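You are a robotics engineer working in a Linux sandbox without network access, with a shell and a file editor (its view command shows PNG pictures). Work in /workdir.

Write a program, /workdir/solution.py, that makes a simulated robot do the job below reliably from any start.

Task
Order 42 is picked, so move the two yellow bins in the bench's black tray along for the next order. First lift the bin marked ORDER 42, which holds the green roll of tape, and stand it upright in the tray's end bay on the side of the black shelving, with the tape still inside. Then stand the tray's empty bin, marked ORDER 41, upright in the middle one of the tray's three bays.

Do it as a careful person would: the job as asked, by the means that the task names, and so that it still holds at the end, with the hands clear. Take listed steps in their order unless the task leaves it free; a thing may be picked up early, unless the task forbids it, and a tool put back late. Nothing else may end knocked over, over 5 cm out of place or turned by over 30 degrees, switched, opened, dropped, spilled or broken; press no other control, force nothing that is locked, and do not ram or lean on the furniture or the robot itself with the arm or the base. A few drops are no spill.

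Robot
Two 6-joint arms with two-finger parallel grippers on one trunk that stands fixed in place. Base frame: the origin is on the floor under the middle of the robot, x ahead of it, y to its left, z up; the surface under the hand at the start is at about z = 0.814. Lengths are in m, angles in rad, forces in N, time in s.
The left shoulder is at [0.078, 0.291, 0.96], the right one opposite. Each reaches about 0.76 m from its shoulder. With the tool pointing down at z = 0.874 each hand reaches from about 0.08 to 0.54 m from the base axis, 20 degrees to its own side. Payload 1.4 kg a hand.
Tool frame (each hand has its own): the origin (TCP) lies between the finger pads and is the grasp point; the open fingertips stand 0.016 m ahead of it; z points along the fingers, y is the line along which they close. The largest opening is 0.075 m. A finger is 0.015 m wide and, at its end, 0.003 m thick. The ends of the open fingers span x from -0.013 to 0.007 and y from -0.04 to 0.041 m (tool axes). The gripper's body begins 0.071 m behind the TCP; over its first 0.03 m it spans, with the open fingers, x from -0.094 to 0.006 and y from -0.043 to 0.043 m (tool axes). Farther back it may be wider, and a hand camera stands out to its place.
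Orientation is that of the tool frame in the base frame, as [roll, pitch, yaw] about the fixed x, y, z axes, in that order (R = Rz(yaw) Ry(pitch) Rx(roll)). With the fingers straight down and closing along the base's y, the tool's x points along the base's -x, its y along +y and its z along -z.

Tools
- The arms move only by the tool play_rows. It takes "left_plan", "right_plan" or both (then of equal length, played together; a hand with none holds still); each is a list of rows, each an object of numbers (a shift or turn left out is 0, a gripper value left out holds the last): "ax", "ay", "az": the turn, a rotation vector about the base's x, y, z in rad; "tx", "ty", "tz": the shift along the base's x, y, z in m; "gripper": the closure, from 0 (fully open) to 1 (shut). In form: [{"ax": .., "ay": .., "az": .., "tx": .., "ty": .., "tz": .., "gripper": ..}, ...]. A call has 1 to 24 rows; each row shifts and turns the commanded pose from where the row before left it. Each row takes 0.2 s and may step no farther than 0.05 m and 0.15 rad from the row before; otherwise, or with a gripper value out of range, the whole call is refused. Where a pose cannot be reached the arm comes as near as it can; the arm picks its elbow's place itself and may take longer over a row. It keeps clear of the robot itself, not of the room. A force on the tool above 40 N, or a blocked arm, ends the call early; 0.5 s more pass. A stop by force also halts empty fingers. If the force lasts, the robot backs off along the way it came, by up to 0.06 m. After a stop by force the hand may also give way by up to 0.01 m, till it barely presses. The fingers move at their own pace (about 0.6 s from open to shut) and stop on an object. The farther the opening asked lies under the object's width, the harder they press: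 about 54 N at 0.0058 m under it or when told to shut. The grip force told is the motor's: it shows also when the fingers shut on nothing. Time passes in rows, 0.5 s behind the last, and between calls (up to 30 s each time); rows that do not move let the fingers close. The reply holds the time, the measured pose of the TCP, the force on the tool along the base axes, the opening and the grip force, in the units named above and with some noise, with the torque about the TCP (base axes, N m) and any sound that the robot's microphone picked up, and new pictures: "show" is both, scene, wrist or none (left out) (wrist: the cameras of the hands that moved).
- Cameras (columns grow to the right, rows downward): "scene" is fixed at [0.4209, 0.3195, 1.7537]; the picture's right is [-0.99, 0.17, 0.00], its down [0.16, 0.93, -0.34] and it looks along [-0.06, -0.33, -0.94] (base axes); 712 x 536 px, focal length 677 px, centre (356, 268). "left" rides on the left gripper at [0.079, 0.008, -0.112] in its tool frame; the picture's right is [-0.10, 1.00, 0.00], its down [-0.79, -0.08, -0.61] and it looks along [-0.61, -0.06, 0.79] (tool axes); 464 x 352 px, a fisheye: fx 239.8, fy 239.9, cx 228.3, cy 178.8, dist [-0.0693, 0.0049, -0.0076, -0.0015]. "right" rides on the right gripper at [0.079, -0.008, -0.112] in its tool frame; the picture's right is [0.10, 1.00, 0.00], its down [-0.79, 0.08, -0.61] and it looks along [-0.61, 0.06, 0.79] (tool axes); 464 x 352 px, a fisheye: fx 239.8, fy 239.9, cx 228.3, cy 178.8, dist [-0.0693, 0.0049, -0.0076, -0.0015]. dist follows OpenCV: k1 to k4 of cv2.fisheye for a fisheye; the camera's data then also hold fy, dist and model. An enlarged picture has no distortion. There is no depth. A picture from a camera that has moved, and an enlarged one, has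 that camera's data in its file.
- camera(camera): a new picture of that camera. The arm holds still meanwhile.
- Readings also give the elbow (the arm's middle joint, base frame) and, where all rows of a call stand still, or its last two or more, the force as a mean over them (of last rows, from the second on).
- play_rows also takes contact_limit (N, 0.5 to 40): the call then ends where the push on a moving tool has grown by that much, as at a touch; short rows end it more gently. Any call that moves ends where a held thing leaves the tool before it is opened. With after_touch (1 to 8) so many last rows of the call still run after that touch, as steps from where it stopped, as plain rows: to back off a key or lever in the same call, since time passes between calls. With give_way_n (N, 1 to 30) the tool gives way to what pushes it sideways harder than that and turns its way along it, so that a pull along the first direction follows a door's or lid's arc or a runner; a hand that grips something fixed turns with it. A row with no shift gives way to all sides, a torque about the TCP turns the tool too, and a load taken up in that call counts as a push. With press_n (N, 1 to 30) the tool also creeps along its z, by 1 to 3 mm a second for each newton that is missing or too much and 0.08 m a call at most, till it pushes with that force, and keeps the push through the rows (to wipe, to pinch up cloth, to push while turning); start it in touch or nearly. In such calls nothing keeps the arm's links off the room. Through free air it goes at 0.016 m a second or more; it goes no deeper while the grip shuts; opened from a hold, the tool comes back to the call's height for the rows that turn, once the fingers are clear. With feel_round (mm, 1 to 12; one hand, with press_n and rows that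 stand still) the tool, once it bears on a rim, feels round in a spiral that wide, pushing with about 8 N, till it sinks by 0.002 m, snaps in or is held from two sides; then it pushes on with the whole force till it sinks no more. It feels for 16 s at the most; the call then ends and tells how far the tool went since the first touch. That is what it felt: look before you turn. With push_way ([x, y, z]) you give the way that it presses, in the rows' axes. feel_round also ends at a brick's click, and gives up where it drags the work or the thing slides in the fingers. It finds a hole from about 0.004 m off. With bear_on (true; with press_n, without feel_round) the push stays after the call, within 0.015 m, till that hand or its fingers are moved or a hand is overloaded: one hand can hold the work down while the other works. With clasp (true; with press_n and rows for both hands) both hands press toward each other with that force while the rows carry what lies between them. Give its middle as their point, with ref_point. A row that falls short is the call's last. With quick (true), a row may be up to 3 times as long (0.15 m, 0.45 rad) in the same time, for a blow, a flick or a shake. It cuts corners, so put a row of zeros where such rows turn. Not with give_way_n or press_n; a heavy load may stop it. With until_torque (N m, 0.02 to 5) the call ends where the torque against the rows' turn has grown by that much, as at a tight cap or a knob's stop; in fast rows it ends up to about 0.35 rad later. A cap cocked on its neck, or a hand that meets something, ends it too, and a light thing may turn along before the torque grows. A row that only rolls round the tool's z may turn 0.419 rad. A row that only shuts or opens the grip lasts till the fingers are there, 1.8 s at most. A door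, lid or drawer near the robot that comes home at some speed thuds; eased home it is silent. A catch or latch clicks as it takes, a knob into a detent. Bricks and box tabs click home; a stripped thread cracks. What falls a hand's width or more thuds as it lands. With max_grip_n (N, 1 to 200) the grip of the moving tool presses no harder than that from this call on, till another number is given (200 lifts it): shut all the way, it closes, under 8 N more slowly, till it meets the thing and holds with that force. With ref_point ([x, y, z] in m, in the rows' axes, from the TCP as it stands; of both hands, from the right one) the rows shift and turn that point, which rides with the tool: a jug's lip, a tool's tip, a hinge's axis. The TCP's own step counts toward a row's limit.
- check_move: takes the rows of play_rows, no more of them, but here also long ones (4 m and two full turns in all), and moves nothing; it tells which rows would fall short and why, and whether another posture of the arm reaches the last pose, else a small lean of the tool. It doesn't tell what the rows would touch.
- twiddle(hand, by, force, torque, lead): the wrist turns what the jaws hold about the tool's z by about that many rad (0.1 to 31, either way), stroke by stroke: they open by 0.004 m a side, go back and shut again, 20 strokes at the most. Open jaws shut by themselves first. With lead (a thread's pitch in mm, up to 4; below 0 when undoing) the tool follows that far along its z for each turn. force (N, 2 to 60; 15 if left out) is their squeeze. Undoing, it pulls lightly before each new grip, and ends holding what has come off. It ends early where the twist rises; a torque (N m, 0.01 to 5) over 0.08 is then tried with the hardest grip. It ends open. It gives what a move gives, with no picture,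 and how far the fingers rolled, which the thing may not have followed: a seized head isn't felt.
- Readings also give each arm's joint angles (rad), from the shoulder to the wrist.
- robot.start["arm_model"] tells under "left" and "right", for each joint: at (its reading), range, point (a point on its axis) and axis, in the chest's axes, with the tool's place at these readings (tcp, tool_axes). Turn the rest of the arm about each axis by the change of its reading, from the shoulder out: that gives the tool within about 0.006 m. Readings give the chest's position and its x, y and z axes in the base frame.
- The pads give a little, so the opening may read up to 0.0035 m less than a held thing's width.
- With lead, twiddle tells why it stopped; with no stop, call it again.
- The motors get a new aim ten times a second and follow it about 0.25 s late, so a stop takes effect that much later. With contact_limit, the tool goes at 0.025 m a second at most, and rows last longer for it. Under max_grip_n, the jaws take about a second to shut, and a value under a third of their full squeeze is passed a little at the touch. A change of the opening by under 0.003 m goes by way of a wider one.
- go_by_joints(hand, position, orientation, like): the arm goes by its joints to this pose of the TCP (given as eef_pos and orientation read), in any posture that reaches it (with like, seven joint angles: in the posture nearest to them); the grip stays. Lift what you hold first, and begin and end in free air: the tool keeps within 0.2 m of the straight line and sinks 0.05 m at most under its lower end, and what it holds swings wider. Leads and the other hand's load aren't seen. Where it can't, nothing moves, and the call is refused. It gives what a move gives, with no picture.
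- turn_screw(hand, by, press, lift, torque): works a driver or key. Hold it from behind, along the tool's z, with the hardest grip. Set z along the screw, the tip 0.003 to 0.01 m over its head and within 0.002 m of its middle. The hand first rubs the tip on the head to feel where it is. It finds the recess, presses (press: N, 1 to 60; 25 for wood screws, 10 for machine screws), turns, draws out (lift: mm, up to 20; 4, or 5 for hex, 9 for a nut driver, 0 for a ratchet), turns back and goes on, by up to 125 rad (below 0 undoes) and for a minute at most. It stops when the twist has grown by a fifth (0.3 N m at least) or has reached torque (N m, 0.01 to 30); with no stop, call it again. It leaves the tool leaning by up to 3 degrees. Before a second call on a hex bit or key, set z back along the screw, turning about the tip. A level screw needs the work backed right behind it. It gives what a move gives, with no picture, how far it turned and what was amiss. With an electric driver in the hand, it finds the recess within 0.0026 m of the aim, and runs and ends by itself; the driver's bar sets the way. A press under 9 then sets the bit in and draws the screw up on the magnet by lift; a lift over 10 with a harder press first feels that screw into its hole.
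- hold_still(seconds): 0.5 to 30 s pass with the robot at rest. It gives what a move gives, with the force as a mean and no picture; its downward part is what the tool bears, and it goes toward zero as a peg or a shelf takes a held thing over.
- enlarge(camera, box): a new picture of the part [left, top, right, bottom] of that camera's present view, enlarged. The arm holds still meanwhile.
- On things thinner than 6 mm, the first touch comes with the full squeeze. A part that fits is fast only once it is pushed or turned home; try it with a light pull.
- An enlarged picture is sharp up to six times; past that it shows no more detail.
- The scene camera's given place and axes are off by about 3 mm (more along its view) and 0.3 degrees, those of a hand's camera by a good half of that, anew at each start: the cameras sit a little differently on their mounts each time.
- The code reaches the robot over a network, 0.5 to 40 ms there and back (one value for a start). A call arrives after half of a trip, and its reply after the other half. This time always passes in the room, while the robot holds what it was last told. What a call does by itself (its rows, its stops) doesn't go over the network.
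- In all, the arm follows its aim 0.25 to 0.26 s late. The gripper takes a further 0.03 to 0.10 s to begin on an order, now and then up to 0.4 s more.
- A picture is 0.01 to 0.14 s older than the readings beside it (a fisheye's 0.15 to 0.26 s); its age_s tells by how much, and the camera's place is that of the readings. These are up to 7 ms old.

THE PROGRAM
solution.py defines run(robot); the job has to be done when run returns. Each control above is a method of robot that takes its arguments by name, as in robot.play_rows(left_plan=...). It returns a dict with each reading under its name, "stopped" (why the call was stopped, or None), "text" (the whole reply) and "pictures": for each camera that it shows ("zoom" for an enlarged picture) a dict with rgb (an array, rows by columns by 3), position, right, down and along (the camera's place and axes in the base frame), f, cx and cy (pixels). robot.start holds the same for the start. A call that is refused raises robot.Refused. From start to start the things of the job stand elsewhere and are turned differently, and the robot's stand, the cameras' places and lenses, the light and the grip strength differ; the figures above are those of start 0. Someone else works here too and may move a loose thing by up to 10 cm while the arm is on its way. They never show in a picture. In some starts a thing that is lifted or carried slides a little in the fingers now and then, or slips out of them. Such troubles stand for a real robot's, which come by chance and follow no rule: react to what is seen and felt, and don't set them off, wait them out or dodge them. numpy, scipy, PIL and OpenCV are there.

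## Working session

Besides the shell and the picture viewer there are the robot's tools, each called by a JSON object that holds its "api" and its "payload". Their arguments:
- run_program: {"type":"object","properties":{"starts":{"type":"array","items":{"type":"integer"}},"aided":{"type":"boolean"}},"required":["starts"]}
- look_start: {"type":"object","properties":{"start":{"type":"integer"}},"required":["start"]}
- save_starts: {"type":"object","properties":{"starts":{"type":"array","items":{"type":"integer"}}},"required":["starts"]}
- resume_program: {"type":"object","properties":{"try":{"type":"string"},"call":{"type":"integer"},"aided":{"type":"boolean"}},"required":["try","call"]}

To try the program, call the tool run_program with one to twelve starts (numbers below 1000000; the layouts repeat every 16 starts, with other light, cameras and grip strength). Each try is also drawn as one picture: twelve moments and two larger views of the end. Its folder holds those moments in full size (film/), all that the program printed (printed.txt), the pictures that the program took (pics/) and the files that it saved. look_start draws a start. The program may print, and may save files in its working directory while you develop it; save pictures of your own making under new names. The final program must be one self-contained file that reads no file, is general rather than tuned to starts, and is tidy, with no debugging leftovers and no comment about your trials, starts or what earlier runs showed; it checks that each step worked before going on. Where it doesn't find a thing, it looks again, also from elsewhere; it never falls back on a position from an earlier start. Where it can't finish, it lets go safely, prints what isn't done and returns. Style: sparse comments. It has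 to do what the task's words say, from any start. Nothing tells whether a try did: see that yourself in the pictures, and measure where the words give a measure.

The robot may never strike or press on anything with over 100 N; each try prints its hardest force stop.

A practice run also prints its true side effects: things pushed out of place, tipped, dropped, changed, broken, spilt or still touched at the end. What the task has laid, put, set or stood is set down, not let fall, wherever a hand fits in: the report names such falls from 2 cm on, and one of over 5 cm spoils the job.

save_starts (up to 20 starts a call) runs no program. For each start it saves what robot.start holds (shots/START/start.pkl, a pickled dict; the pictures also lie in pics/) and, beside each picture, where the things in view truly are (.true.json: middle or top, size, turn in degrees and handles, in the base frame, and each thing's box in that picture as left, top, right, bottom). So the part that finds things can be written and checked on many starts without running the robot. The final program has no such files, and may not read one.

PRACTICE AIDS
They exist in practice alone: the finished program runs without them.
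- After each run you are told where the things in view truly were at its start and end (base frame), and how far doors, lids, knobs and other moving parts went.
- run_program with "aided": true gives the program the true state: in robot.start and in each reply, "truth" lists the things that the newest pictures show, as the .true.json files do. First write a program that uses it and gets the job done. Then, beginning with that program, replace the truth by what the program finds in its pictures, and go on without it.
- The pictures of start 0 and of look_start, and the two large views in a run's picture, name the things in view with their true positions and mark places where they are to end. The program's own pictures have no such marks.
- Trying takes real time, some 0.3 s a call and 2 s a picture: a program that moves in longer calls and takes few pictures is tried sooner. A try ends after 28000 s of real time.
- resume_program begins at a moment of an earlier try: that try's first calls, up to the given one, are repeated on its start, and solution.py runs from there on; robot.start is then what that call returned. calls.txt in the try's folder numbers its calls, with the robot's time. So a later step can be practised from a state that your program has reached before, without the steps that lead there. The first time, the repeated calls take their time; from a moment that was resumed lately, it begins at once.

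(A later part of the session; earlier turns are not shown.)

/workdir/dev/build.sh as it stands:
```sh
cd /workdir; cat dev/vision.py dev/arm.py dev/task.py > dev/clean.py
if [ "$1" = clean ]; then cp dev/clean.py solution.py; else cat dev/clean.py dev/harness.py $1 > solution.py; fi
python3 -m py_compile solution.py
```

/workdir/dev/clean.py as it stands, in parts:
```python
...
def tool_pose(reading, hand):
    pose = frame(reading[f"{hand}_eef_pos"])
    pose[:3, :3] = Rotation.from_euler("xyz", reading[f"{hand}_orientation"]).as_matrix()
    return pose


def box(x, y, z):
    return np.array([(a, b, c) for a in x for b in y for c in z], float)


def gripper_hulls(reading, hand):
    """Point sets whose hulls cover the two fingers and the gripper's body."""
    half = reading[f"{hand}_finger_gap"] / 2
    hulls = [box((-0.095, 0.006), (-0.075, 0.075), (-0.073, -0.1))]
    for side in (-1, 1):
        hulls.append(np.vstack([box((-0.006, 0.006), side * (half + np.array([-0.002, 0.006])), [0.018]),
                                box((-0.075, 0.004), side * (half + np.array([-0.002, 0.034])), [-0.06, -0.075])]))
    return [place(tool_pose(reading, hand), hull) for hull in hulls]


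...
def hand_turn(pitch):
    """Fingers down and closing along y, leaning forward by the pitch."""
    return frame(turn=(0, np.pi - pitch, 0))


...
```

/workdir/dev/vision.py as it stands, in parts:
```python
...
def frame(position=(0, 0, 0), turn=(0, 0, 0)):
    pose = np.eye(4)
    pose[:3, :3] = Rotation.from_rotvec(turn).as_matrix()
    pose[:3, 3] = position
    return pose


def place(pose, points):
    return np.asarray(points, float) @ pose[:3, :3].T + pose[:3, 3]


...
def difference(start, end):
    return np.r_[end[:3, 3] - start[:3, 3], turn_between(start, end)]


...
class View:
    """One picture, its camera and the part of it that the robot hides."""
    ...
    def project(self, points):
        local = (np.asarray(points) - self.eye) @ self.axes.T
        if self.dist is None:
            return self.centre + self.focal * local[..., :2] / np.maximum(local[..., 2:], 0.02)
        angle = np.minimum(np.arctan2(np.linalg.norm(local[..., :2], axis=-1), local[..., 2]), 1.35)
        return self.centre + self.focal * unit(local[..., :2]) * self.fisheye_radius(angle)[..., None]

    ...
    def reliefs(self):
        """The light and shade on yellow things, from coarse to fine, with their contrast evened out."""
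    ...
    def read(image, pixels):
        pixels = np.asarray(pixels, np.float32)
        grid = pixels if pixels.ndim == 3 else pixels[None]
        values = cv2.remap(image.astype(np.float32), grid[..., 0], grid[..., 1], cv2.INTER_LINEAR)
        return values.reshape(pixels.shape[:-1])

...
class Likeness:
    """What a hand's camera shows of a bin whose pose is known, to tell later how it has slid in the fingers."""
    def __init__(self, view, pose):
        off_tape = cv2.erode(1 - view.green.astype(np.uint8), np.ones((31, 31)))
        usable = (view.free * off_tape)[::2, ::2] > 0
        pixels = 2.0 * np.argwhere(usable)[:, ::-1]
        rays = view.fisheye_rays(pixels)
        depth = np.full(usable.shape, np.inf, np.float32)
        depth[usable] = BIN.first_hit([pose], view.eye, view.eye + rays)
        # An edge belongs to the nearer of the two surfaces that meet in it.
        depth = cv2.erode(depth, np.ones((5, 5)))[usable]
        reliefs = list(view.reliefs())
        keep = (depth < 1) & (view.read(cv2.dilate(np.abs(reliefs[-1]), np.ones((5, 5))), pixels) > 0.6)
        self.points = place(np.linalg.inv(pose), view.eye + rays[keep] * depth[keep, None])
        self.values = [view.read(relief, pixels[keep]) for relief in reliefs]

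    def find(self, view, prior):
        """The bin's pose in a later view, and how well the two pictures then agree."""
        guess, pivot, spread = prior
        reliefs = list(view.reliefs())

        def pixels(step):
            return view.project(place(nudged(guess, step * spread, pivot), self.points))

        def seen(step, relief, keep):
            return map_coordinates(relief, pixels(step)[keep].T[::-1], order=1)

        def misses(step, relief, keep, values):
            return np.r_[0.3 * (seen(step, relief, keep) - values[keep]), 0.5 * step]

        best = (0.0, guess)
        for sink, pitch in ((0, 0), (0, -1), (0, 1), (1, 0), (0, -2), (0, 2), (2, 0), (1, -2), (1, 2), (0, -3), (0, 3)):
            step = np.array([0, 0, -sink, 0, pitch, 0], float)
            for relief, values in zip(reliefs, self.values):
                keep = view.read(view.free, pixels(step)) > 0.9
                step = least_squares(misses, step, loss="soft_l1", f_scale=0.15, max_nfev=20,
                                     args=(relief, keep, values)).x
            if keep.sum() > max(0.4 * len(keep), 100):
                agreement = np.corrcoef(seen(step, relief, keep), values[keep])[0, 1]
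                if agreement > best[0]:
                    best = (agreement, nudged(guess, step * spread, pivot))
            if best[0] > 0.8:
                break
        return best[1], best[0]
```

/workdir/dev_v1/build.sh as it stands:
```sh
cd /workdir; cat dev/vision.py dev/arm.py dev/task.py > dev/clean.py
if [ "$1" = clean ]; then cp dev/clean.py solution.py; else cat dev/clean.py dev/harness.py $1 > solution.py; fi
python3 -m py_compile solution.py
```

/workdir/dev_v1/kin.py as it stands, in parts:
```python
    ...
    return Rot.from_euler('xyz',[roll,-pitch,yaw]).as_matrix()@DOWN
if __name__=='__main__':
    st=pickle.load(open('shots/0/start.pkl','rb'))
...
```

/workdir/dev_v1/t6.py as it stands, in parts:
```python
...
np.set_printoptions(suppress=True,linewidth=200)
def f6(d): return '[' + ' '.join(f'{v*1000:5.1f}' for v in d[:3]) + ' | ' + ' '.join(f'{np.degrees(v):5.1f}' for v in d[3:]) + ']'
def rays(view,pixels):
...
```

```bash
cd /workdir; for s in 0 1 4 6 7 10 15 5; do echo == $s; grep -E '^(track|set_down|take )' runs/010_start$s/trace.txt | sed -E 's/ lag\[[^]]*\]//; s/t=[0-9]+ //; s/est \[[^]]*\] //'; done
```

```text
== 0
take   #17 y0.7 t0.0 f0 TRUE d[ 3  1 -1] y1 t1 f0 err[2 9 2 | 0.9 -2.0 2.8] gap10.2 grasp[-9 -61 101 | 1.3 -21.8 0.0] 0.88 0.98
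track  #22 y0.1 t2.3 f28 TRUE d[4 2 0] y0 t3 f28 err[5 9 3 | -0.3 -2.6 3.2] gap9.5 grasp[-9 -61 101 | 2.1 -22.0 -0.1] L0.82 0.98
track  #27 y-0.2 t0.4 f36 TRUE d[3 2 0] y0 t1 f35 err[4 10 4 | 0.1 -3.0 3.2] gap9.5 grasp[-9 -60 99 | 2.9 -22.1 -0.3] L0.81 0.99
track  #30 y-0.4 t0.7 f30 TRUE d[3 2 1] y0 t1 f29 err[5 9 4 | 0.2 -3.2 3.1] gap9.5 grasp[-8 -60 98 | 3.5 -22.1 -0.4] L0.83 0.93
set_down#33 y-0.0 t0.9 f-0 TRUE d[3 2 0] y0 t1 f0 err[5 9 4 | 0.2 -3.2 3.1] gap9.5 F[-4.8, -2.7, -2.0]
take   #50 y0.4 t0.0 f0 TRUE d[4 3 0] y0 t0 f0 err[6 4 1 | -0.9 -0.1 0.1] gap10.6 grasp[-7 65 101 | 0.0 -22.3 0.5] 0.97 0.90
track  #55 y-0.1 t4.0 f22 TRUE d[4 2 1] y0 t4 f20 err[4 1 2 | 0.1 -0.7 0.4] gap9.9 grasp[-9 63 103 | -2.4 -22.3 0.9] L0.79 0.95
track  #61 y-0.3 t0.9 f32 TRUE d[5 2 0] y0 t1 f33 err[3 -0 3 | 1.0 -0.9 0.2] gap9.9 grasp[-10 63 103 | -2.2 -22.6 0.8] L0.78 0.93
track  #65 y0.2 t0.4 f31 TRUE d[4 2 1] y0 t1 f29 err[4 2 2 | 0.3 -0.6 0.4] gap9.9 grasp[-9 63 102 | -2.7 -22.3 0.8] L0.72 1.00
track  #68 y-0.4 t0.7 f31 TRUE d[4 3 1] y0 t0 f31 err[4 3 2 | -0.2 -0.4 0.3] gap9.9 grasp[-10 63 102 | -2.6 -22.4 0.7] L0.73 0.98
set_down#71 y-0.1 t0.6 f0 TRUE d[4 3 1] y0 t0 f0 err[4 3 2 | -0.2 -0.4 0.3] gap9.9 F[-3.3, 2.1, -1.5]
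== 1
take   #15 y1.1 t0.0 f0 TRUE d[-2  1  0] y1 t0 f0 err[-3 7 1 | 2.4 -2.8 0.2] gap10.8 grasp[-11 -65 103 | 1.1 -22.2 0.2] 0.94 1.00
track  #20 y0.7 t2.7 f28 TRUE d[-1  0  2] y0 t3 f26 err[-2 4 3 | 1.7 -3.4 0.5] gap10.6 grasp[-10 -64 104 | 2.6 -22.6 0.1] L0.83 0.96
track  #24 y0.4 t1.0 f33 TRUE d[-2 -1  2] y0 t1 f32 err[-1 4 5 | 1.2 -3.3 0.6] gap10.5 grasp[-11 -64 104 | 3.3 -22.2 0.0] L0.81 1.00
track  #27 y0.5 t2.2 f33 TRUE d[-2  1  3] y0 t0 f32 err[0 2 5 | 2.7 -3.6 0.7] gap10.5 grasp[-10 -64 104 | 3.0 -22.5 0.2] L0.80 0.99
set_down#30 y0.6 t1.9 f1 TRUE d[-2  3  3] y0 t0 f0 err[0 2 5 | 2.7 -3.6 0.7] gap10.5 F[-4.5, -2.1, -2.3]
take   #47 y0.7 t0.0 f0 TRUE d[-3  0  0] y0 t0 f0 err[-1 2 -2 | -3.3 0.9 0.4] gap10.4 grasp[-8 64 101 | -0.9 -22.1 -0.2] 1.00 0.93
track  #53 y0.2 t3.0 f27 TRUE d[-3  0  4] y0 t4 f22 err[-2 2 1 | -3.3 1.1 0.0] gap10.3 grasp[-8 64 101 | -3.6 -22.1 0.3] L0.79 1.00
track  #58 y0.5 t0.6 f31 TRUE d[-3 -1  4] y0 t1 f26 err[-2 2 0 | -3.3 1.4 0.2] gap10.3 grasp[-9 64 101 | -3.9 -22.3 0.5] L0.76 0.99
track  #61 y0.4 t0.5 f30 TRUE d[-2 -1  4] y0 t1 f25 err[-2 2 -1 | -2.7 1.8 0.1] gap10.3 grasp[-10 64 100 | -4.0 -22.1 0.3] L0.77 0.99
set_down#68 y0.6 t0.2 f4 TRUE d[-3 -2  4] y0 t1 f0 err[-2 2 -1 | -2.7 1.8 0.1] gap10.3 F[-5.4, 3.7, -1.4]
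== 4
take   #16 y0.9 t0.0 f0 TRUE d[-3 -4  0] y1 t0 f0 err[-8 -2 1 | 0.6 -1.1 4.5] gap10.3 grasp[-10 -65 101 | 0.6 -21.6 -0.2] 0.96 0.97
track  #21 y-0.6 t1.1 f27 TRUE d[-1 -3  0] y-1 t4 f23 err[-5 1 3 | 0.7 -1.1 4.2] gap10.0 grasp[-10 -63 105 | 1.2 -21.5 -0.2] L0.78 0.94
track  #25 y0.4 t1.9 f27 TRUE d[-2 -6  1] y0 t2 f27 err[-9 -1 4 | -0.6 -1.1 4.3] gap10.0 grasp[-11 -63 104 | 2.0 -21.5 -0.3] L0.83 0.97
track  #28 y-0.3 t0.3 f35 TRUE d[-2 -6  0] y0 t1 f33 err[-9 -3 3 | -0.1 -1.8 4.2] gap10.0 grasp[-10 -62 102 | 2.8 -21.6 -0.5] L0.78 0.99
set_down#31 y-0.1 t0.8 f-1 TRUE d[-3 -5  0] y0 t1 f0 err[-9 -3 3 | -0.1 -1.8 4.2] gap10.0 F[-3.3, -1.0, -0.4]
take   #62 y0.2 t0.0 f0 TRUE d[-3 -5  0] y0 t0 f0 err[-5 -5 4 | 1.3 -2.4 -1.5] gap10.7 grasp[-8 64 101 | -0.9 -22.0 0.4] 1.00 0.97
track  #68 y-0.3 t2.5 f23 TRUE d[-2 -6  2] y0 t3 f20 err[-4 -9 6 | 2.1 -2.3 -1.6] gap9.9 grasp[-8 62 103 | -2.5 -21.9 0.7] L0.80 1.00
track  #71 y0.3 t1.1 f30 TRUE d[-1 -8  1] y0 t1 f29 err[-1 -10 5 | 1.3 -2.1 -2.1] gap9.9 grasp[-5 62 104 | -1.9 -21.6 -0.1] L0.78 0.97
track  #75 y0.2 t1.2 f33 TRUE d[-2 -7  1] y0 t2 f31 err[2 -10 6 | 2.3 -2.3 -2.3] gap9.9 grasp[-2 61 103 | -2.2 -21.6 -0.4] L0.77 0.98
track  #78 y0.1 t0.8 f30 TRUE d[-1 -6  1] y0 t1 f29 err[1 -12 5 | 2.4 -2.4 -2.2] gap9.9 grasp[-2 61 102 | -2.4 -21.6 -0.2] L0.79 0.83
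set_down#81 y0.1 t1.1 f0 TRUE d[-2 -6  0] y0 t1 f0 err[1 -12 5 | 2.4 -2.4 -2.2] gap9.9 F[-5.7, 3.7, -1.7]
== 6
take   #16 y0.7 t0.0 f0 TRUE d[-6 -3 -1] y1 t1 f0 err[-13 -7 -1 | -1.0 0.9 2.5] gap9.6 grasp[-20 -63 101 | 1.1 -21.8 -0.5] 0.98 0.99
track  #22 y-0.2 t2.8 f24 TRUE d[-6 -4  2] y0 t3 f20 err[-12 -7 3 | -2.4 0.9 2.5] gap9.6 grasp[-20 -62 102 | 1.7 -22.0 -0.6] L0.84 0.91
track  #27 y0.2 t0.2 f35 TRUE d[-6 -4  3] y0 t1 f31 err[-12 -4 2 | -2.1 0.7 2.8] gap9.6 grasp[-20 -62 99 | 2.6 -22.4 -0.7] L0.81 0.99
track  #31 y-0.3 t1.1 f32 TRUE d[-6 -4  3] y0 t1 f30 err[-12 -3 3 | -1.0 0.9 2.7] gap9.6 grasp[-20 -62 99 | 2.6 -22.2 -0.7] L0.81 0.99
track  #35 y-0.1 t0.4 f33 TRUE d[-7 -5  3] y0 t1 f30 err[-12 -3 3 | -0.9 0.9 2.7] gap9.6 grasp[-20 -61 99 | 2.7 -22.2 -0.7] L0.81 0.97
set_down#38 y0.4 t0.4 f1 TRUE d[-8 -3  1] y0 t0 f0 err[-12 -3 3 | -0.9 0.9 2.7] gap9.6 F[-3.8, -1.2, -1.5]
take   #66 y0.5 t0.0 f0 TRUE d[-6 -3  0] y1 t1 f0 err[-9 -4 2 | 0.7 -0.6 -2.8] gap10.4 grasp[-11 64 102 | -0.6 -21.5 0.4] 1.00 0.88
track  #71 y0.4 t2.8 f28 TRUE d[-6 -5  2] y0 t4 f25 err[-8 -6 5 | 1.5 -0.2 -2.4] gap9.9 grasp[-11 62 102 | -2.2 -21.5 0.6] L0.70 0.98
track  #77 y0.1 t1.0 f31 TRUE d[-6 -6  3] y0 t1 f27 err[-10 -6 5 | 0.4 -0.5 -2.4] gap9.9 grasp[-13 62 103 | -2.1 -21.6 0.4] L0.68 0.97
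track  #80 y-0.0 t1.5 f28 TRUE d[-6 -5  3] y0 t2 f24 err[-11 -6 5 | 1.3 -0.4 -2.6] gap9.9 grasp[-15 62 101 | -2.6 -21.4 0.3] L0.74 0.96
set_down#83 y-0.2 t1.4 f3 TRUE d[-6 -5  2] y0 t2 f0 err[-11 -6 5 | 1.3 -0.4 -2.6] gap9.9 F[-3.6, 2.6, 0.0]
== 7
take   #15 y0.8 t0.0 f0 TRUE d[-4  0  0] y1 t1 f0 err[0 -3 -4 | -1.9 1.9 0.3] gap10.0 grasp[-8 -64 100 | 0.7 -21.6 0.0] 0.99 0.98
track  #20 y0.5 t2.0 f27 TRUE d[-3  2  2] y1 t3 f24 err[3 -2 -3 | -2.2 1.8 0.7] gap9.9 grasp[-8 -64 100 | 1.4 -21.9 -0.0] L0.83 1.00
track  #24 y0.2 t1.3 f33 TRUE d[-3  3  1] y0 t1 f32 err[1 1 -3 | -1.5 1.8 0.8] gap9.9 grasp[-8 -64 99 | 1.6 -22.1 -0.0] L0.79 0.96
track  #28 y-0.1 t0.8 f32 TRUE d[-3  2  1] y0 t0 f31 err[2 2 -3 | -0.8 1.7 0.8] gap9.9 grasp[-8 -64 99 | 1.7 -22.1 -0.1] L0.81 0.97
set_down#33 y0.1 t0.7 f2 TRUE d[-4  3 -2] y0 t2 f-1 err[2 2 -3 | -0.8 1.7 0.8] gap9.9 F[-3.7, -0.7, 0.0]
take   #50 y0.4 t0.0 f0 TRUE d[-4  4  0] y0 t0 f0 err[-4 6 -3 | 0.4 2.6 1.3] gap10.1 grasp[-8 64 101 | -1.1 -22.2 0.4] 0.97 0.97
track  #55 y-0.1 t3.0 f26 TRUE d[-3  1  1] y0 t3 f25 err[-5 2 -2 | 1.6 2.8 1.4] gap10.1 grasp[-10 62 103 | -2.2 -22.5 0.7] L0.66 0.99
track  #59 y0.2 t0.7 f32 TRUE d[-2  1  2] y0 t1 f29 err[-2 4 -2 | 1.8 2.5 1.2] gap10.1 grasp[-9 61 102 | -2.4 -22.5 0.2] L0.66 0.97
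track  #62 y-0.1 t0.9 f27 TRUE d[-2  3  3] y0 t1 f24 err[-2 7 -3 | 2.2 2.2 1.6] gap10.2 grasp[-9 61 104 | -2.7 -22.5 0.7] L0.67 0.95
track  #65 y0.4 t0.6 f30 TRUE d[-3  2  3] y0 t1 f26 err[-2 7 -3 | 2.1 2.2 1.8] gap10.2 grasp[-10 62 104 | -2.8 -22.5 0.8] L0.68 0.91
set_down#68 y0.5 t0.3 f2 TRUE d[-2  3  2] y0 t0 f0 err[-2 7 -3 | 2.1 2.2 1.8] gap10.2 F[-5.2, 4.0, -1.4]
== 10
take   #15 y0.9 t0.0 f-0 TRUE d[-4 -1 -1] y1 t0 f0 err[-1 -2 -4 | -0.7 -0.4 1.4] gap10.5 grasp[-9 -64 100 | 0.9 -22.0 -0.3] 0.95 0.99
track  #21 y-0.2 t1.0 f19 TRUE d[-3  3 -8] y0 t4 f24 err[-0 -1 -1 | -1.0 -1.3 1.5] gap10.0 grasp[-9 -63 115 | 0.1 -22.0 0.3] L0.69 0.82
track  #26 y0.6 t2.9 f33 TRUE d[-3  0 -2] y1 t4 f33 err[-2 -1 -2 | -2.2 -0.4 1.5] gap10.0 grasp[-11 -62 105 | 1.6 -21.7 -0.2] L0.72 0.97
track  #31 y0.7 t0.7 f30 TRUE d[-3 -1 -2] y0 t1 f30 err[-3 -0 -3 | -2.8 -0.3 1.8] gap10.0 grasp[-11 -62 104 | 1.8 -21.5 -0.2] L0.72 0.99
track  #35 y-0.4 t0.3 f37 TRUE d[-3 -1 -1] y-1 t0 f38 err[-2 0 -1 | -2.7 0.0 1.5] gap10.0 grasp[-11 -62 104 | 2.5 -21.5 -0.2] L0.72 0.99
track  #38 y0.2 t0.8 f34 TRUE d[-3 -1  0] y0 t1 f35 err[-2 1 -3 | -0.6 -0.4 1.2] gap10.0 grasp[-10 -61 99 | 4.1 -22.2 -0.8] L0.71 0.99
set_down#41 y0.6 t0.8 f-2 TRUE d[-4  1 -1] y0 t0 f0 err[-2 1 -3 | -0.6 -0.4 1.2] gap10.0 F[-4.2, -3.3, -2.8]
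take   #67 y-0.0 t0.0 f-0 TRUE d[-4  0 -1] y-1 t0 f0 err[-4 -1 -5 | -1.1 3.8 3.5] gap10.3 grasp[-7 64 102 | -1.0 -22.7 -0.0] 1.00 0.99
track  #72 y-0.3 t3.7 f22 TRUE d[-4 -2 -1] y0 t4 f21 err[-5 -4 -5 | -0.2 3.7 3.2] gap10.1 grasp[-9 62 103 | -2.7 -22.7 0.6] L0.66 0.99
track  #75 y0.4 t0.5 f30 TRUE d[-4 -1 -2] y0 t1 f31 err[-3 -5 -4 | 0.6 3.9 2.6] gap10.1 grasp[-7 61 105 | -1.8 -22.4 -0.2] L0.65 1.00
track  #79 y0.2 t1.3 f31 TRUE d[-3 -1  0] y0 t2 f30 err[-5 1 -4 | 0.8 3.5 3.1] gap10.1 grasp[-11 61 103 | -2.7 -22.7 0.2] L0.62 1.00
track  #82 y0.2 t1.0 f30 TRUE d[-3 -4  1] y0 t2 f27 err[-6 3 -5 | 0.2 2.8 2.5] gap10.1 grasp[-13 61 104 | -2.3 -23.1 -0.3] L0.58 0.98
set_down#85 y0.4 t0.7 f2 TRUE d[-4 -5  0] y0 t2 f0 err[-6 3 -5 | 0.2 2.8 2.5] gap10.1 F[-4.1, 3.0, -1.5]
== 15
take   #15 y0.9 t0.0 f-0 TRUE d[-7 -4 -1] y1 t0 f0 err[-9 -4 -1 | 0.1 1.2 -0.7] gap10.1 grasp[-8 -62 100 | 1.3 -22.0 0.1] 0.88 0.95
track  #21 y0.1 t2.9 f27 TRUE d[-6 -3  2] y0 t3 f25 err[-7 -6 -2 | -0.3 0.8 -0.5] gap9.8 grasp[-9 -62 99 | 3.3 -22.6 -0.2] L0.82 0.92
track  #25 y0.6 t0.8 f33 TRUE d[-6 -3 -1] y0 t1 f33 err[-8 -1 -3 | 0.8 1.0 -0.4] gap9.8 grasp[-9 -61 98 | 4.1 -22.6 -0.4] L0.86 0.99
track  #29 y0.1 t1.1 f32 TRUE d[-5 -3 -1] y0 t1 f32 err[-7 1 -4 | 1.8 1.2 -0.4] gap9.8 grasp[-8 -61 97 | 4.6 -22.6 -0.5] L0.87 0.99
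track  #32 y0.4 t0.5 f32 TRUE d[-6 -3 -1] y0 t1 f32 err[-6 1 -4 | 2.0 1.2 -0.3] gap9.8 grasp[-7 -60 97 | 4.7 -22.6 -0.4] L0.86 0.99
set_down#35 y0.4 t0.7 f-3 TRUE d[-6 -2 -2] y0 t0 f0 err[-6 1 -4 | 2.0 1.2 -0.3] gap9.8 F[-4.8, 0.2, -1.8]
take   #52 y0.4 t0.0 f0 TRUE d[-8 -4  0] y0 t0 f0 err[-9 -7 4 | -1.5 -2.0 -0.3] gap10.3 grasp[-10 64 100 | -1.1 -21.9 0.3] 0.92 0.93
track  #58 y0.8 t2.8 f22 TRUE d[-7 -4 -1] y1 t3 f22 err[-13 -6 5 | -0.4 -1.7 0.0] gap9.9 grasp[-15 63 103 | -2.1 -21.9 0.5] L0.66 0.95
track  #63 y-0.0 t0.3 f35 TRUE d[-7 -5 -1] y0 t1 f35 err[-12 -8 6 | -0.0 -1.6 -0.8] gap9.9 grasp[-13 62 103 | -2.0 -21.7 0.1] L0.67 0.98
track  #67 y0.8 t0.7 f24 TRUE d[-6 -5 -2] y1 t1 f25 err[-14 -7 5 | -0.7 -1.0 -0.3] gap10.6 grasp[-16 62 110 | -2.1 -20.9 0.2] L0.61 0.98
track  #70 y0.3 t0.5 f29 TRUE d[-6 -4 -1] y0 t1 f30 err[-18 -7 4 | -0.7 -1.5 -0.1] gap10.6 grasp[-20 62 109 | -2.3 -21.4 0.3] L0.61 0.99
track  #73 y-0.2 t0.8 f31 TRUE d[-6 -4 -1] y0 t1 f31 err[-16 -8 3 | -1.2 -1.9 0.1] gap10.6 grasp[-19 62 107 | -2.9 -22.0 0.7] L0.63 0.98
set_down#76 y0.0 t0.6 f-2 TRUE d[-6 -3 -1] y0 t1 f0 err[-16 -8 3 | -1.2 -1.9 0.1] gap10.6 F[-5.9, 4.8, -2.3]
== 5
take   #17 y0.7 t0.0 f0 TRUE d[-1 -2 -1] y1 t1 f0 err[-3 -5 -0 | -0.1 2.3 -2.1] gap9.9 grasp[-9 -64 104 | 0.8 -22.3 -0.4] 0.98 1.00
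track  #22 y-0.0 t1.6 f30 TRUE d[-1  1  0] y0 t2 f28 err[-2 -4 1 | -1.1 1.9 -2.2] gap9.9 grasp[-9 -63 105 | 0.8 -22.4 -0.3] L0.89 0.98
track  #26 y0.6 t0.4 f32 TRUE d[ 0  1 -1] y1 t0 f34 err[-4 1 2 | -1.7 1.6 -1.7] gap9.9 grasp[-9 -64 105 | 0.8 -22.6 -0.3] L0.86 0.94
track  #29 y0.2 t0.7 f33 TRUE d[ 0  1 -1] y0 t1 f32 err[-3 2 3 | -1.3 2.0 -1.6] gap9.9 grasp[-9 -63 105 | 0.7 -22.4 -0.3] L0.80 0.97
set_down#32 y0.3 t0.8 f-1 TRUE d[ 0  2 -1] y0 t1 f0 err[-3 2 3 | -1.3 2.0 -1.6] gap9.9 F[-4.7, 0.0, -3.0]
take   #62 y0.5 t0.0 f0 TRUE d[-1  1  0] y0 t0 f0 err[0 -1 3 | 0.4 -1.5 -2.0] gap10.5 grasp[-17 64 103 | -0.9 -26.2 0.1] 0.99 0.86
track  #68 y-0.0 t2.9 f23 TRUE d[-1  1  1] y0 t3 f21 err[0 -0 3 | 0.5 -1.5 -2.4] gap10.4 grasp[-17 64 104 | -3.3 -26.0 0.2] L0.79 0.99
track  #74 y0.3 t0.0 f36 TRUE d[-1  1  1] y0 t0 f34 err[1 -1 3 | 0.3 -1.6 -2.2] gap10.4 grasp[-16 64 103 | -3.8 -26.0 0.5] L0.76 0.99
track  #78 y0.2 t0.2 f30 TRUE d[0 1 1] y0 t1 f29 err[1 -0 3 | 0.5 -1.8 -2.5] gap10.4 grasp[-16 63 104 | -3.4 -26.2 -0.1] L0.70 1.00
track  #81 y0.1 t0.2 f32 TRUE d[-1  1  2] y0 t1 f29 err[1 -1 3 | 0.2 -1.5 -2.3] gap10.4 grasp[-17 64 103 | -3.6 -26.0 0.3] L0.65 0.97
set_down#84 y0.2 t0.3 f1 TRUE d[0 1 1] y0 t0 f0 err[1 -1 3 | 0.2 -1.5 -2.3] gap10.4 F[-10.6, 6.5, -4.3]
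```

```bash
cd /workdir && cat > dev/t7.py <<'E'
from t6 import *
def load(run_,idx):
    L=pickle.load(open(run_+'/log.pkl','rb')); out=[]
    reading=L[0][2]
    for i,(n,kw,r) in enumerate(L):
        if n=='play_rows': reading=r
        if i in idx: h=kw['camera']; out.append((r['pictures'][h],View(r['pictures'][h],gripper_hulls(reading,h))))
    return out
rows=[]
for run_,idx in (('runs/010_start10',(15,20,37)),('runs/010_start10',(67,71,81))):
    a=load(run_,idx)
    rows.append(np.hstack([p['rgb'][:,:,::-1] for p,v in a]))
    rows.append(np.hstack([cv2.cvtColor(np.clip(128+80*list(v.reliefs())[-1]*v.free,0,255).astype(np.uint8),cv2.COLOR_GRAY2BGR) for p,v in a]))
cv2.imwrite('/tmp/m.png',np.vstack(rows))
E
python3 dev/t7.py
```

```text
(no output)
```

View /tmp/m.png

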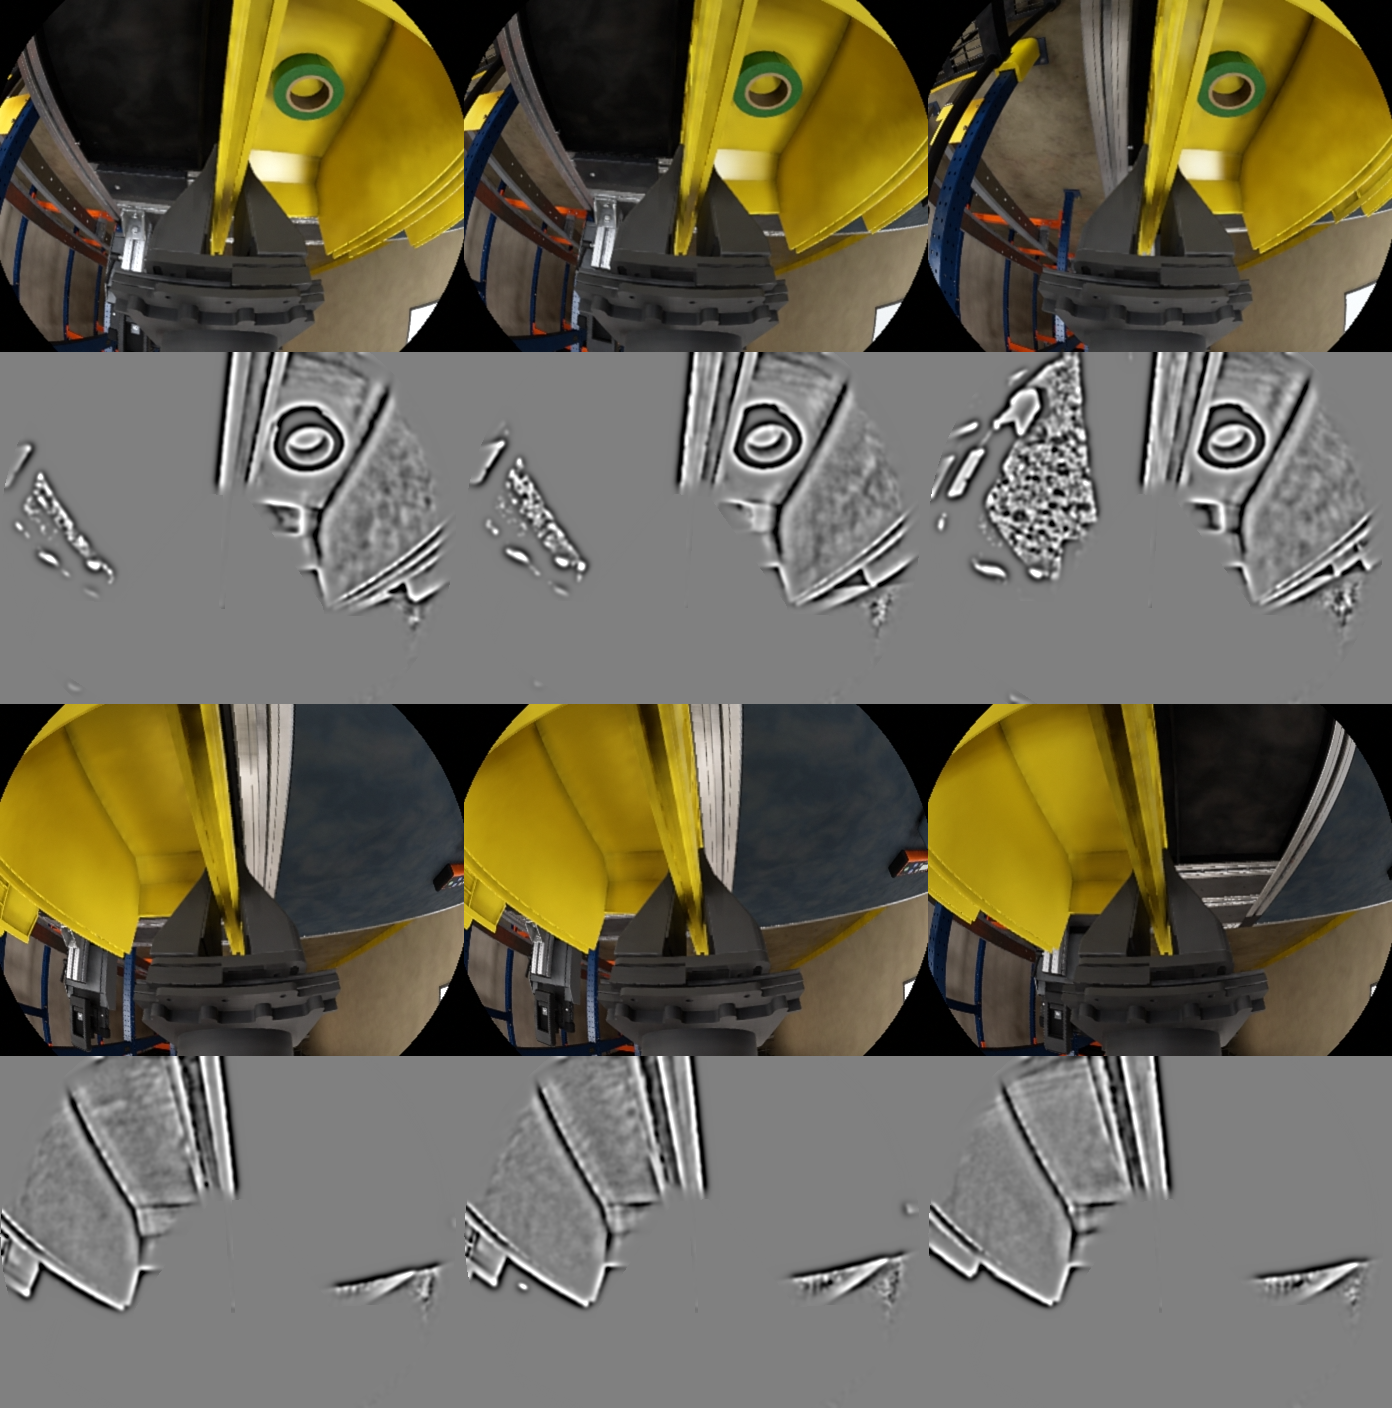

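```bash
cd /workdir && cat > dev/t10.py <<'E'
import sys,pickle,re,glob
sys.path.insert(0,'dev')
import clean
from clean import *
from multiprocessing import Pool
np.set_printoptions(suppress=True,linewidth=200)
def f6(d): return '[' + ' '.join(f'{v*1000:4.0f}' for v in d[:3]) + ' |' + ' '.join(f'{np.degrees(v):5.1f}' for v in d[3:]) + ']'
def seqs(run_):
    L=pickle.load(open(run_+'/log.pkl','rb')); tr=open(run_+'/trace.txt').read().split('\n')
    takes={}
    for l in tr:
        if l.startswith('take '):
            g=np.array(re.findall(r'-?[\d.]+',l.split('grasp[')[1].split(']')[0]),float)
            takes[int(l.split('#')[1].split()[0])]=np.linalg.inv(frame(g[:3]/1000,np.radians(g[3:]))@hand_turn(0))
    out=[]; reading=L[0][2]
    for i,(n,kw,r) in enumerate(L):
        if n=='play_rows': reading=r
        if n=='camera' and kw['camera']!='scene' and reading[kw['camera']+'_finger_gap']<0.03:
            h=kw['camera']; item=(i,tool_pose(reading,h),View(r['pictures'][h],gripper_hulls(reading,h)))
            if i in takes: out.append((h,takes[i],[item]))
            else: out[-1][2].append(item)
    return out
def one(run_):
    txt=[]
    for h,held,items in seqs(run_):
        ref=Likeness(items[0][2],items[0][1]@held); h0=held; s=f'{run_[-8:]} {h[0]}'
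        for i,tool,v in items[1:]:
            seen,a=ref.find(v,(tool@held,tool[:3,3],np.array([0.003,0.002,0.01,*np.radians([2,5,1])])))
            held=np.linalg.inv(tool)@seen
            d=difference(np.linalg.inv(h0),np.linalg.inv(held))
            s+=f' [{d[0]*1000:3.0f}{d[2]*1000:3.0f}{np.degrees(d[3]):5.1f}{np.degrees(d[4]):5.1f} {a:.2f}]'
        txt.append(s)
    return '\n'.join(txt)
if __name__=='__main__':
    with Pool(4) as p: print('\n'.join(p.map(one,sys.argv[1:])))
E
nproc; export OMP_NUM_THREADS=1; python3 dev/t10.py runs/010_*
python3 - <<'E'
p='dev/vision.py'; s=open(p).read()
s=s.replace("depth = cv2.erode(depth, np.ones((5, 5)))[usable]","depth = cv2.erode(depth, np.ones((3, 3)))[usable]")
s=s.replace("agreement = np.corrcoef(seen(step, relief, keep), values[keep])[0, 1]","agreement = np.corrcoef(seen(step, relief, keep), values[keep])[0, 1] - 0.01 * step @ step")
open(p,'w').write(s)
E
sh dev/build.sh; echo; python3 dev/t10.py runs/010_*
```

```text
2
0_start0 r [  2  3 -0.7  0.4 0.80] [  1 13 -1.6  2.4 0.78] [  1 13 -1.7  2.5 0.78]
0_start0 l [ -2  1 -2.3 -0.1 0.80] [ -3  2 -2.1 -0.3 0.79] [ -2  1 -2.7 -0.1 0.72] [ -3  1 -2.5 -0.2 0.74]
0_start1 r [  0  1  1.5 -0.5 0.84] [ -0  1  1.9  0.1 0.82] [  0  1  1.9 -0.1 0.82]
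0_start1 l [ -1  0 -2.7 -0.1 0.77] [ -2 -1 -3.3 -0.2 0.74] [ -2 -0 -3.1 -0.1 0.75]
_start10 r [ -0 15 -0.8 -0.1 0.69] [ -2  5  0.4  0.3 0.70] [ -1  3  1.1  0.4 0.72] [ -0  3  1.6  0.9 0.73] [ -0 -1  3.2 -0.1 0.71]
_start10 l [ -1  2 -1.5 -0.0 0.67] [ -4  2 -1.4 -0.2 0.64] [ -7  3 -1.1 -0.4 0.59] [-11  3 -1.1 -0.6 0.57]
_start15 r [ -2 -1  2.0 -0.7 0.83] [ -2 -2  2.7 -0.7 0.86] [ -1 -3  3.2 -0.8 0.87] [  0 -3  3.2 -0.7 0.86]
_start15 l [ -4  1 -1.4 -0.2 0.63] [ -3  4 -0.6  0.4 0.67] [ -7  9 -1.2  0.7 0.62] [-11  8 -1.5  0.3 0.62] [ -9  8 -1.4 -0.2 0.62]
0_start4 r [ -1  2  1.1 -0.0 0.76] [ -1  2  1.6 -0.0 0.82] [ -2  1  2.1 -0.2 0.77]
0_start4 l [  0  2 -1.6  0.1 0.80] [  3  2 -1.2  0.3 0.80] [  2  2 -1.5  0.1 0.77] [  2  1 -1.6  0.0 0.77]
0_start5 r [ -0  0 -0.1 -0.1 0.88] [ -0  0  0.1 -0.3 0.86] [ -0  1  0.1 -0.3 0.80]
0_start5 l [ -0 -0 -2.6  0.4 0.75] [ -0 -0 -2.8  0.2 0.72] [  0  0 -2.5  0.1 0.67] [  6  1 -1.6  0.4 0.63]
0_start6 r [  0  0  0.5 -0.2 0.84] [  1 -2  1.4 -0.4 0.82] [  1 -2  1.4 -0.4 0.81] [  1 -2  1.6 -0.3 0.82]
0_start6 l [  1  2 -1.2  0.1 0.70] [  0 -0 -1.9 -0.1 0.70] [ -1 -0 -1.9  0.2 0.75]
0_start7 r [  0  0  0.6 -0.4 0.83] [  0 -0  0.7 -0.7 0.79] [  0 -1  0.8 -0.6 0.80]
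0_start7 l [ -2  1 -1.1 -0.3 0.66] [ -4  0 -1.6 -0.6 0.65] [ -3  2 -2.0 -0.6 0.67] [ -2  3 -1.5 -0.3 0.67]

0_start0 r [ -0  2 -0.2 -0.0 0.80] [ -0 -1  1.5 -0.1 0.78] [  0 -2  2.0 -0.1 0.81]
0_start0 l [ -0  2 -2.3  0.0 0.77] [ -1  2 -2.4 -0.1 0.78] [ -2  2 -2.3 -0.2 0.75] [ -2  1 -2.4 -0.2 0.73]
0_start1 r [  0  1  1.6 -0.4 0.88] [ -0  1  2.1 -0.1 0.89] [  0  2  1.9 -0.2 0.86]
0_start1 l [ -1  0 -2.6 -0.1 0.72] [ -1 -0 -2.9 -0.2 0.72] [ -2 -1 -3.1 -0.2 0.72]
_start10 r [  0  5  0.5  1.3 0.69] [  0  4  0.5  0.8 0.73] [  1  4  0.8  0.8 0.74] [ -1  2  2.1  0.5 0.73] [ -1  1  2.4  0.6 0.72]
_start10 l [ -2  0 -2.0 -0.1 0.60] [ -0  2 -1.2  0.2 0.62] [ -5  3 -0.9 -0.2 0.57] [ -7  0 -2.0 -0.5 0.56]
_start15 r [ -1 -1  2.2 -0.6 0.82] [ -1 -2  2.7 -0.6 0.85] [ -0 -3  3.3 -0.7 0.87] [  1 -3  3.4 -0.7 0.86]
_start15 l [ -5  2 -1.2 -0.1 0.57] [ -4 -1 -2.6 -0.3 0.71] [ -6  7 -1.8  0.1 0.56] [-10  9 -1.4  0.3 0.57] [ -9  6 -2.1 -0.3 0.60]
0_start4 r [  0  2  1.3 -0.1 0.76] [ -1  2  1.7 -0.0 0.82] [ -2  1  2.2 -0.2 0.76]
0_start4 l [  1  2 -1.7  0.0 0.77] [ -0  1 -1.9 -0.0 0.79] [  3  1 -1.7  0.2 0.77] [  2  1 -1.6  0.0 0.77]
0_start5 r [ -0  0 -0.1 -0.1 0.91] [ -0  0  0.1 -0.3 0.86] [ -0  1  0.0 -0.2 0.80]
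0_start5 l [ -1  1 -2.3  0.4 0.78] [ -0  0 -2.5  0.3 0.77] [ -0  1 -2.1  0.1 0.70] [ -0  1 -2.4  0.2 0.64]
0_start6 r [  0  1  0.4 -0.2 0.83] [ -0 -0  0.7 -0.2 0.81] [  1 -3  1.7 -0.4 0.81] [  1 -2  1.7 -0.3 0.81]
0_start6 l [ -0  1 -1.4  0.1 0.67] [ -1 -0 -1.9 -0.2 0.72] [ -3  0 -1.8  0.0 0.75]
0_start7 r [  0  0  0.5 -0.4 0.85] [  0 -0  0.7 -0.4 0.81] [  0  0  0.5 -0.5 0.79]
0_start7 l [ -2  1 -1.1 -0.3 0.63] [ -3 -0 -1.8 -0.5 0.66] [ -1  2 -1.8 -0.5 0.66] [ -1  1 -2.2 -0.3 0.67]
```

```bash
cd /workdir && export OMP_NUM_THREADS=1; sed -i 's/values\[keep\]), 0.5 \* step\]/values[keep]), 1.2 * step]/' dev/vision.py && sh dev/build.sh && sed -i 's/Pool(4)/Pool(2)/' dev/t10.py && python3 dev/t10.py runs/010_*; cat > dev/t11.py <<'E'
from t10 import *
# real slides from the earlier logs, with the first lifted picture as the reference
for run_,h,idx in (('runs/008_start3','left',(62,67,72,75,78)),('runs/009_start9','right',(20,23,26,29,33)),('runs/008_start3','left',(62,72))):
    L=pickle.load(open(run_+'/log.pkl','rb')); reading=L[0][2]; items=[]
    for i,(n,kw,r) in enumerate(L):
        if n=='play_rows': reading=r
        if i in idx: items.append((tool_pose(reading,h),View(r['pictures'][h],gripper_hulls(reading,h))))
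    side=1 if h=='left' else -1
    h0=held=np.linalg.inv(frame((-0.008,side*0.063,0.101),(-side*0.045,0,0))@hand_turn(np.radians(22)))
    ref=Likeness(items[0][1],items[0][0]@held); s=''
    for tool,v in items[1:]:
        seen,a=ref.find(v,(tool@held,tool[:3,3],np.array([0.003,0.002,0.01,*np.radians([2,5,1])])))
        held=np.linalg.inv(tool)@seen; d=difference(np.linalg.inv(h0),np.linalg.inv(held))
        s+=f' [{d[0]*1000:3.0f}{d[2]*1000:3.0f}{np.degrees(d[3]):5.1f}{np.degrees(d[4]):5.1f} {a:.2f}]'
    print(s)
E
python3 dev/t11.py
```

```text
0_start0 r [ -0  2 -0.2 -0.0 0.80] [  0 -2  1.7 -0.1 0.79] [  0 -2  2.0 -0.1 0.81]
0_start0 l [ -1  2 -2.2  0.0 0.76] [  0  3 -1.9 -0.0 0.78] [ -1  1 -2.6 -0.1 0.75] [ -1  1 -2.5 -0.1 0.74]
0_start1 r [  0  1  1.6 -0.4 0.88] [ -0  1  2.2 -0.0 0.89] [  0  1  2.1 -0.1 0.87]
0_start1 l [ -0  0 -2.7 -0.1 0.72] [ -2 -1 -3.0 -0.3 0.72] [ -2 -0 -3.0 -0.2 0.72]
_start10 r [ -0  4  0.7  1.0 0.69] [ -0  5  0.5  0.7 0.73] [ -1  5  0.7  0.9 0.73] [ -1  1  2.3  0.4 0.72] [ -1  1  2.6  0.5 0.71]
_start10 l [ -0  2 -1.4  0.0 0.63] [ -3  3 -1.2 -0.1 0.61] [ -6  0 -2.1 -0.4 0.58] [ -8  2 -1.5 -0.8 0.55]
_start15 r [ -1 -1  2.1 -0.7 0.81] [ -1 -2  2.7 -0.7 0.85] [ -1 -3  3.2 -0.7 0.86] [ -0 -3  3.4 -0.7 0.86]
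_start15 l [ -5  2 -1.2 -0.2 0.57] [ -4 -1 -2.8 -0.7 0.66] [ -3 -1 -3.4 -2.7 0.55] [ -4 -1 -3.6 -2.6 0.59] [ -6  5 -2.6 -0.1 0.55]
0_start4 r [ -0  2  1.1 -0.1 0.76] [ -1  2  1.6 -0.1 0.82] [ -1  1  2.2 -0.2 0.76]
0_start4 l [  0  1 -1.8  0.0 0.76] [ -0  2 -1.6 -0.2 0.78] [ -1  2 -1.6 -0.2 0.76] [ -1  1 -1.7 -0.2 0.75]
0_start5 r [ -0  0 -0.1 -0.1 0.91] [ -0  1  0.0 -0.3 0.86] [ -0  1  0.0 -0.2 0.80]
0_start5 l [ -1  1 -2.3  0.4 0.78] [ -0  0 -2.5  0.4 0.77] [ -0  1 -2.1  0.2 0.70] [ -1  0 -2.5  0.2 0.64]
0_start6 r [  0  0  0.5 -0.2 0.83] [ -0 -0  0.7 -0.3 0.81] [  1 -3  1.6 -0.4 0.81] [  1 -2  1.7 -0.3 0.81]
0_start6 l [ -0  1 -1.4  0.0 0.67] [ -1  0 -1.9 -0.2 0.72] [ -2 -0 -1.9  0.1 0.75]
0_start7 r [  0  1  0.4 -0.4 0.85] [  0  0  0.6 -0.4 0.81] [  0 -0  0.7 -0.4 0.78]
0_start7 l [ -2  1 -1.2 -0.2 0.63] [ -1 -0 -1.6 -0.3 0.67] [ -1  2 -1.9 -0.5 0.66] [ -2  2 -1.9 -0.4 0.67]
 [ -0 -1 -0.2  2.4 0.85] [ -1 -1 -0.2  6.5 0.68] [ -2 -2 -0.3  6.7 0.69] [ -3 -3 -0.6  6.4 0.72]
 [  0 -0  0.2 -0.1 0.96] [ -0 -0  0.3 -0.1 0.83] [  0 -2  0.8  4.3 0.72] [  0 -3  1.0  4.6 0.83]
 [ -0 -1 -0.1  6.5 0.67]
```

```bash
cd /workdir && export OMP_NUM_THREADS=1; sed -i 's/values\[keep\]), 1.2 \* step\]/values[keep]), 0.5 * step]/' dev/vision.py && sh dev/build.sh && cat > dev/t12.py <<'E'
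from t10 import *
def hulls(reading,hand,inner=0.003,outer=0.03,tipin=-0.001):
    half = reading[f"{hand}_finger_gap"] / 2
    hs = [box((-0.095, 0.006), (-0.075, 0.075), (-0.073, -0.1))]
    for side in (-1, 1):
        hs.append(np.vstack([box((-0.006, 0.006), side * (half + np.array([tipin, 0.006])), [0.018]),
                                box((-0.075, 0.004), side * (half + np.array([inner, outer])), [-0.06, -0.075])]))
    return [place(tool_pose(reading, hand), hull) for hull in hs]
rows=[]
for run_,idxs in (('runs/010_start10',(15,67)),('runs/010_start15',(15,52)),('runs/010_start0',(17,50))):
    L=pickle.load(open(run_+'/log.pkl','rb')); reading=L[0][2]; row=[]
    for i,(n,kw,r) in enumerate(L):
        if n=='play_rows': reading=r
        if i in idxs:
            h=kw['camera']; pic=r['pictures'][h]; im=(255*(pic['rgb'][:,:,::-1]/255)**0.6).astype(np.uint8).copy()
            v=View(pic); im=cv2.resize(im,None,fx=3,fy=3,interpolation=cv2.INTER_CUBIC)
            for hs,col in ((gripper_hulls(reading,h),(0,0,255)),(hulls(reading,h),(255,0,0))):
                for H in hs: cv2.polylines(im,[cv2.convexHull(np.rint(v.project(H)*3+1).astype(np.int32))],True,col,1)
            row.append(im[380:880,400:1000])
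    rows.append(np.vstack(row))
cv2.imwrite('/tmp/m.png',np.hstack(rows))
E
python3 dev/t12.py
```

```text
(no output)
```

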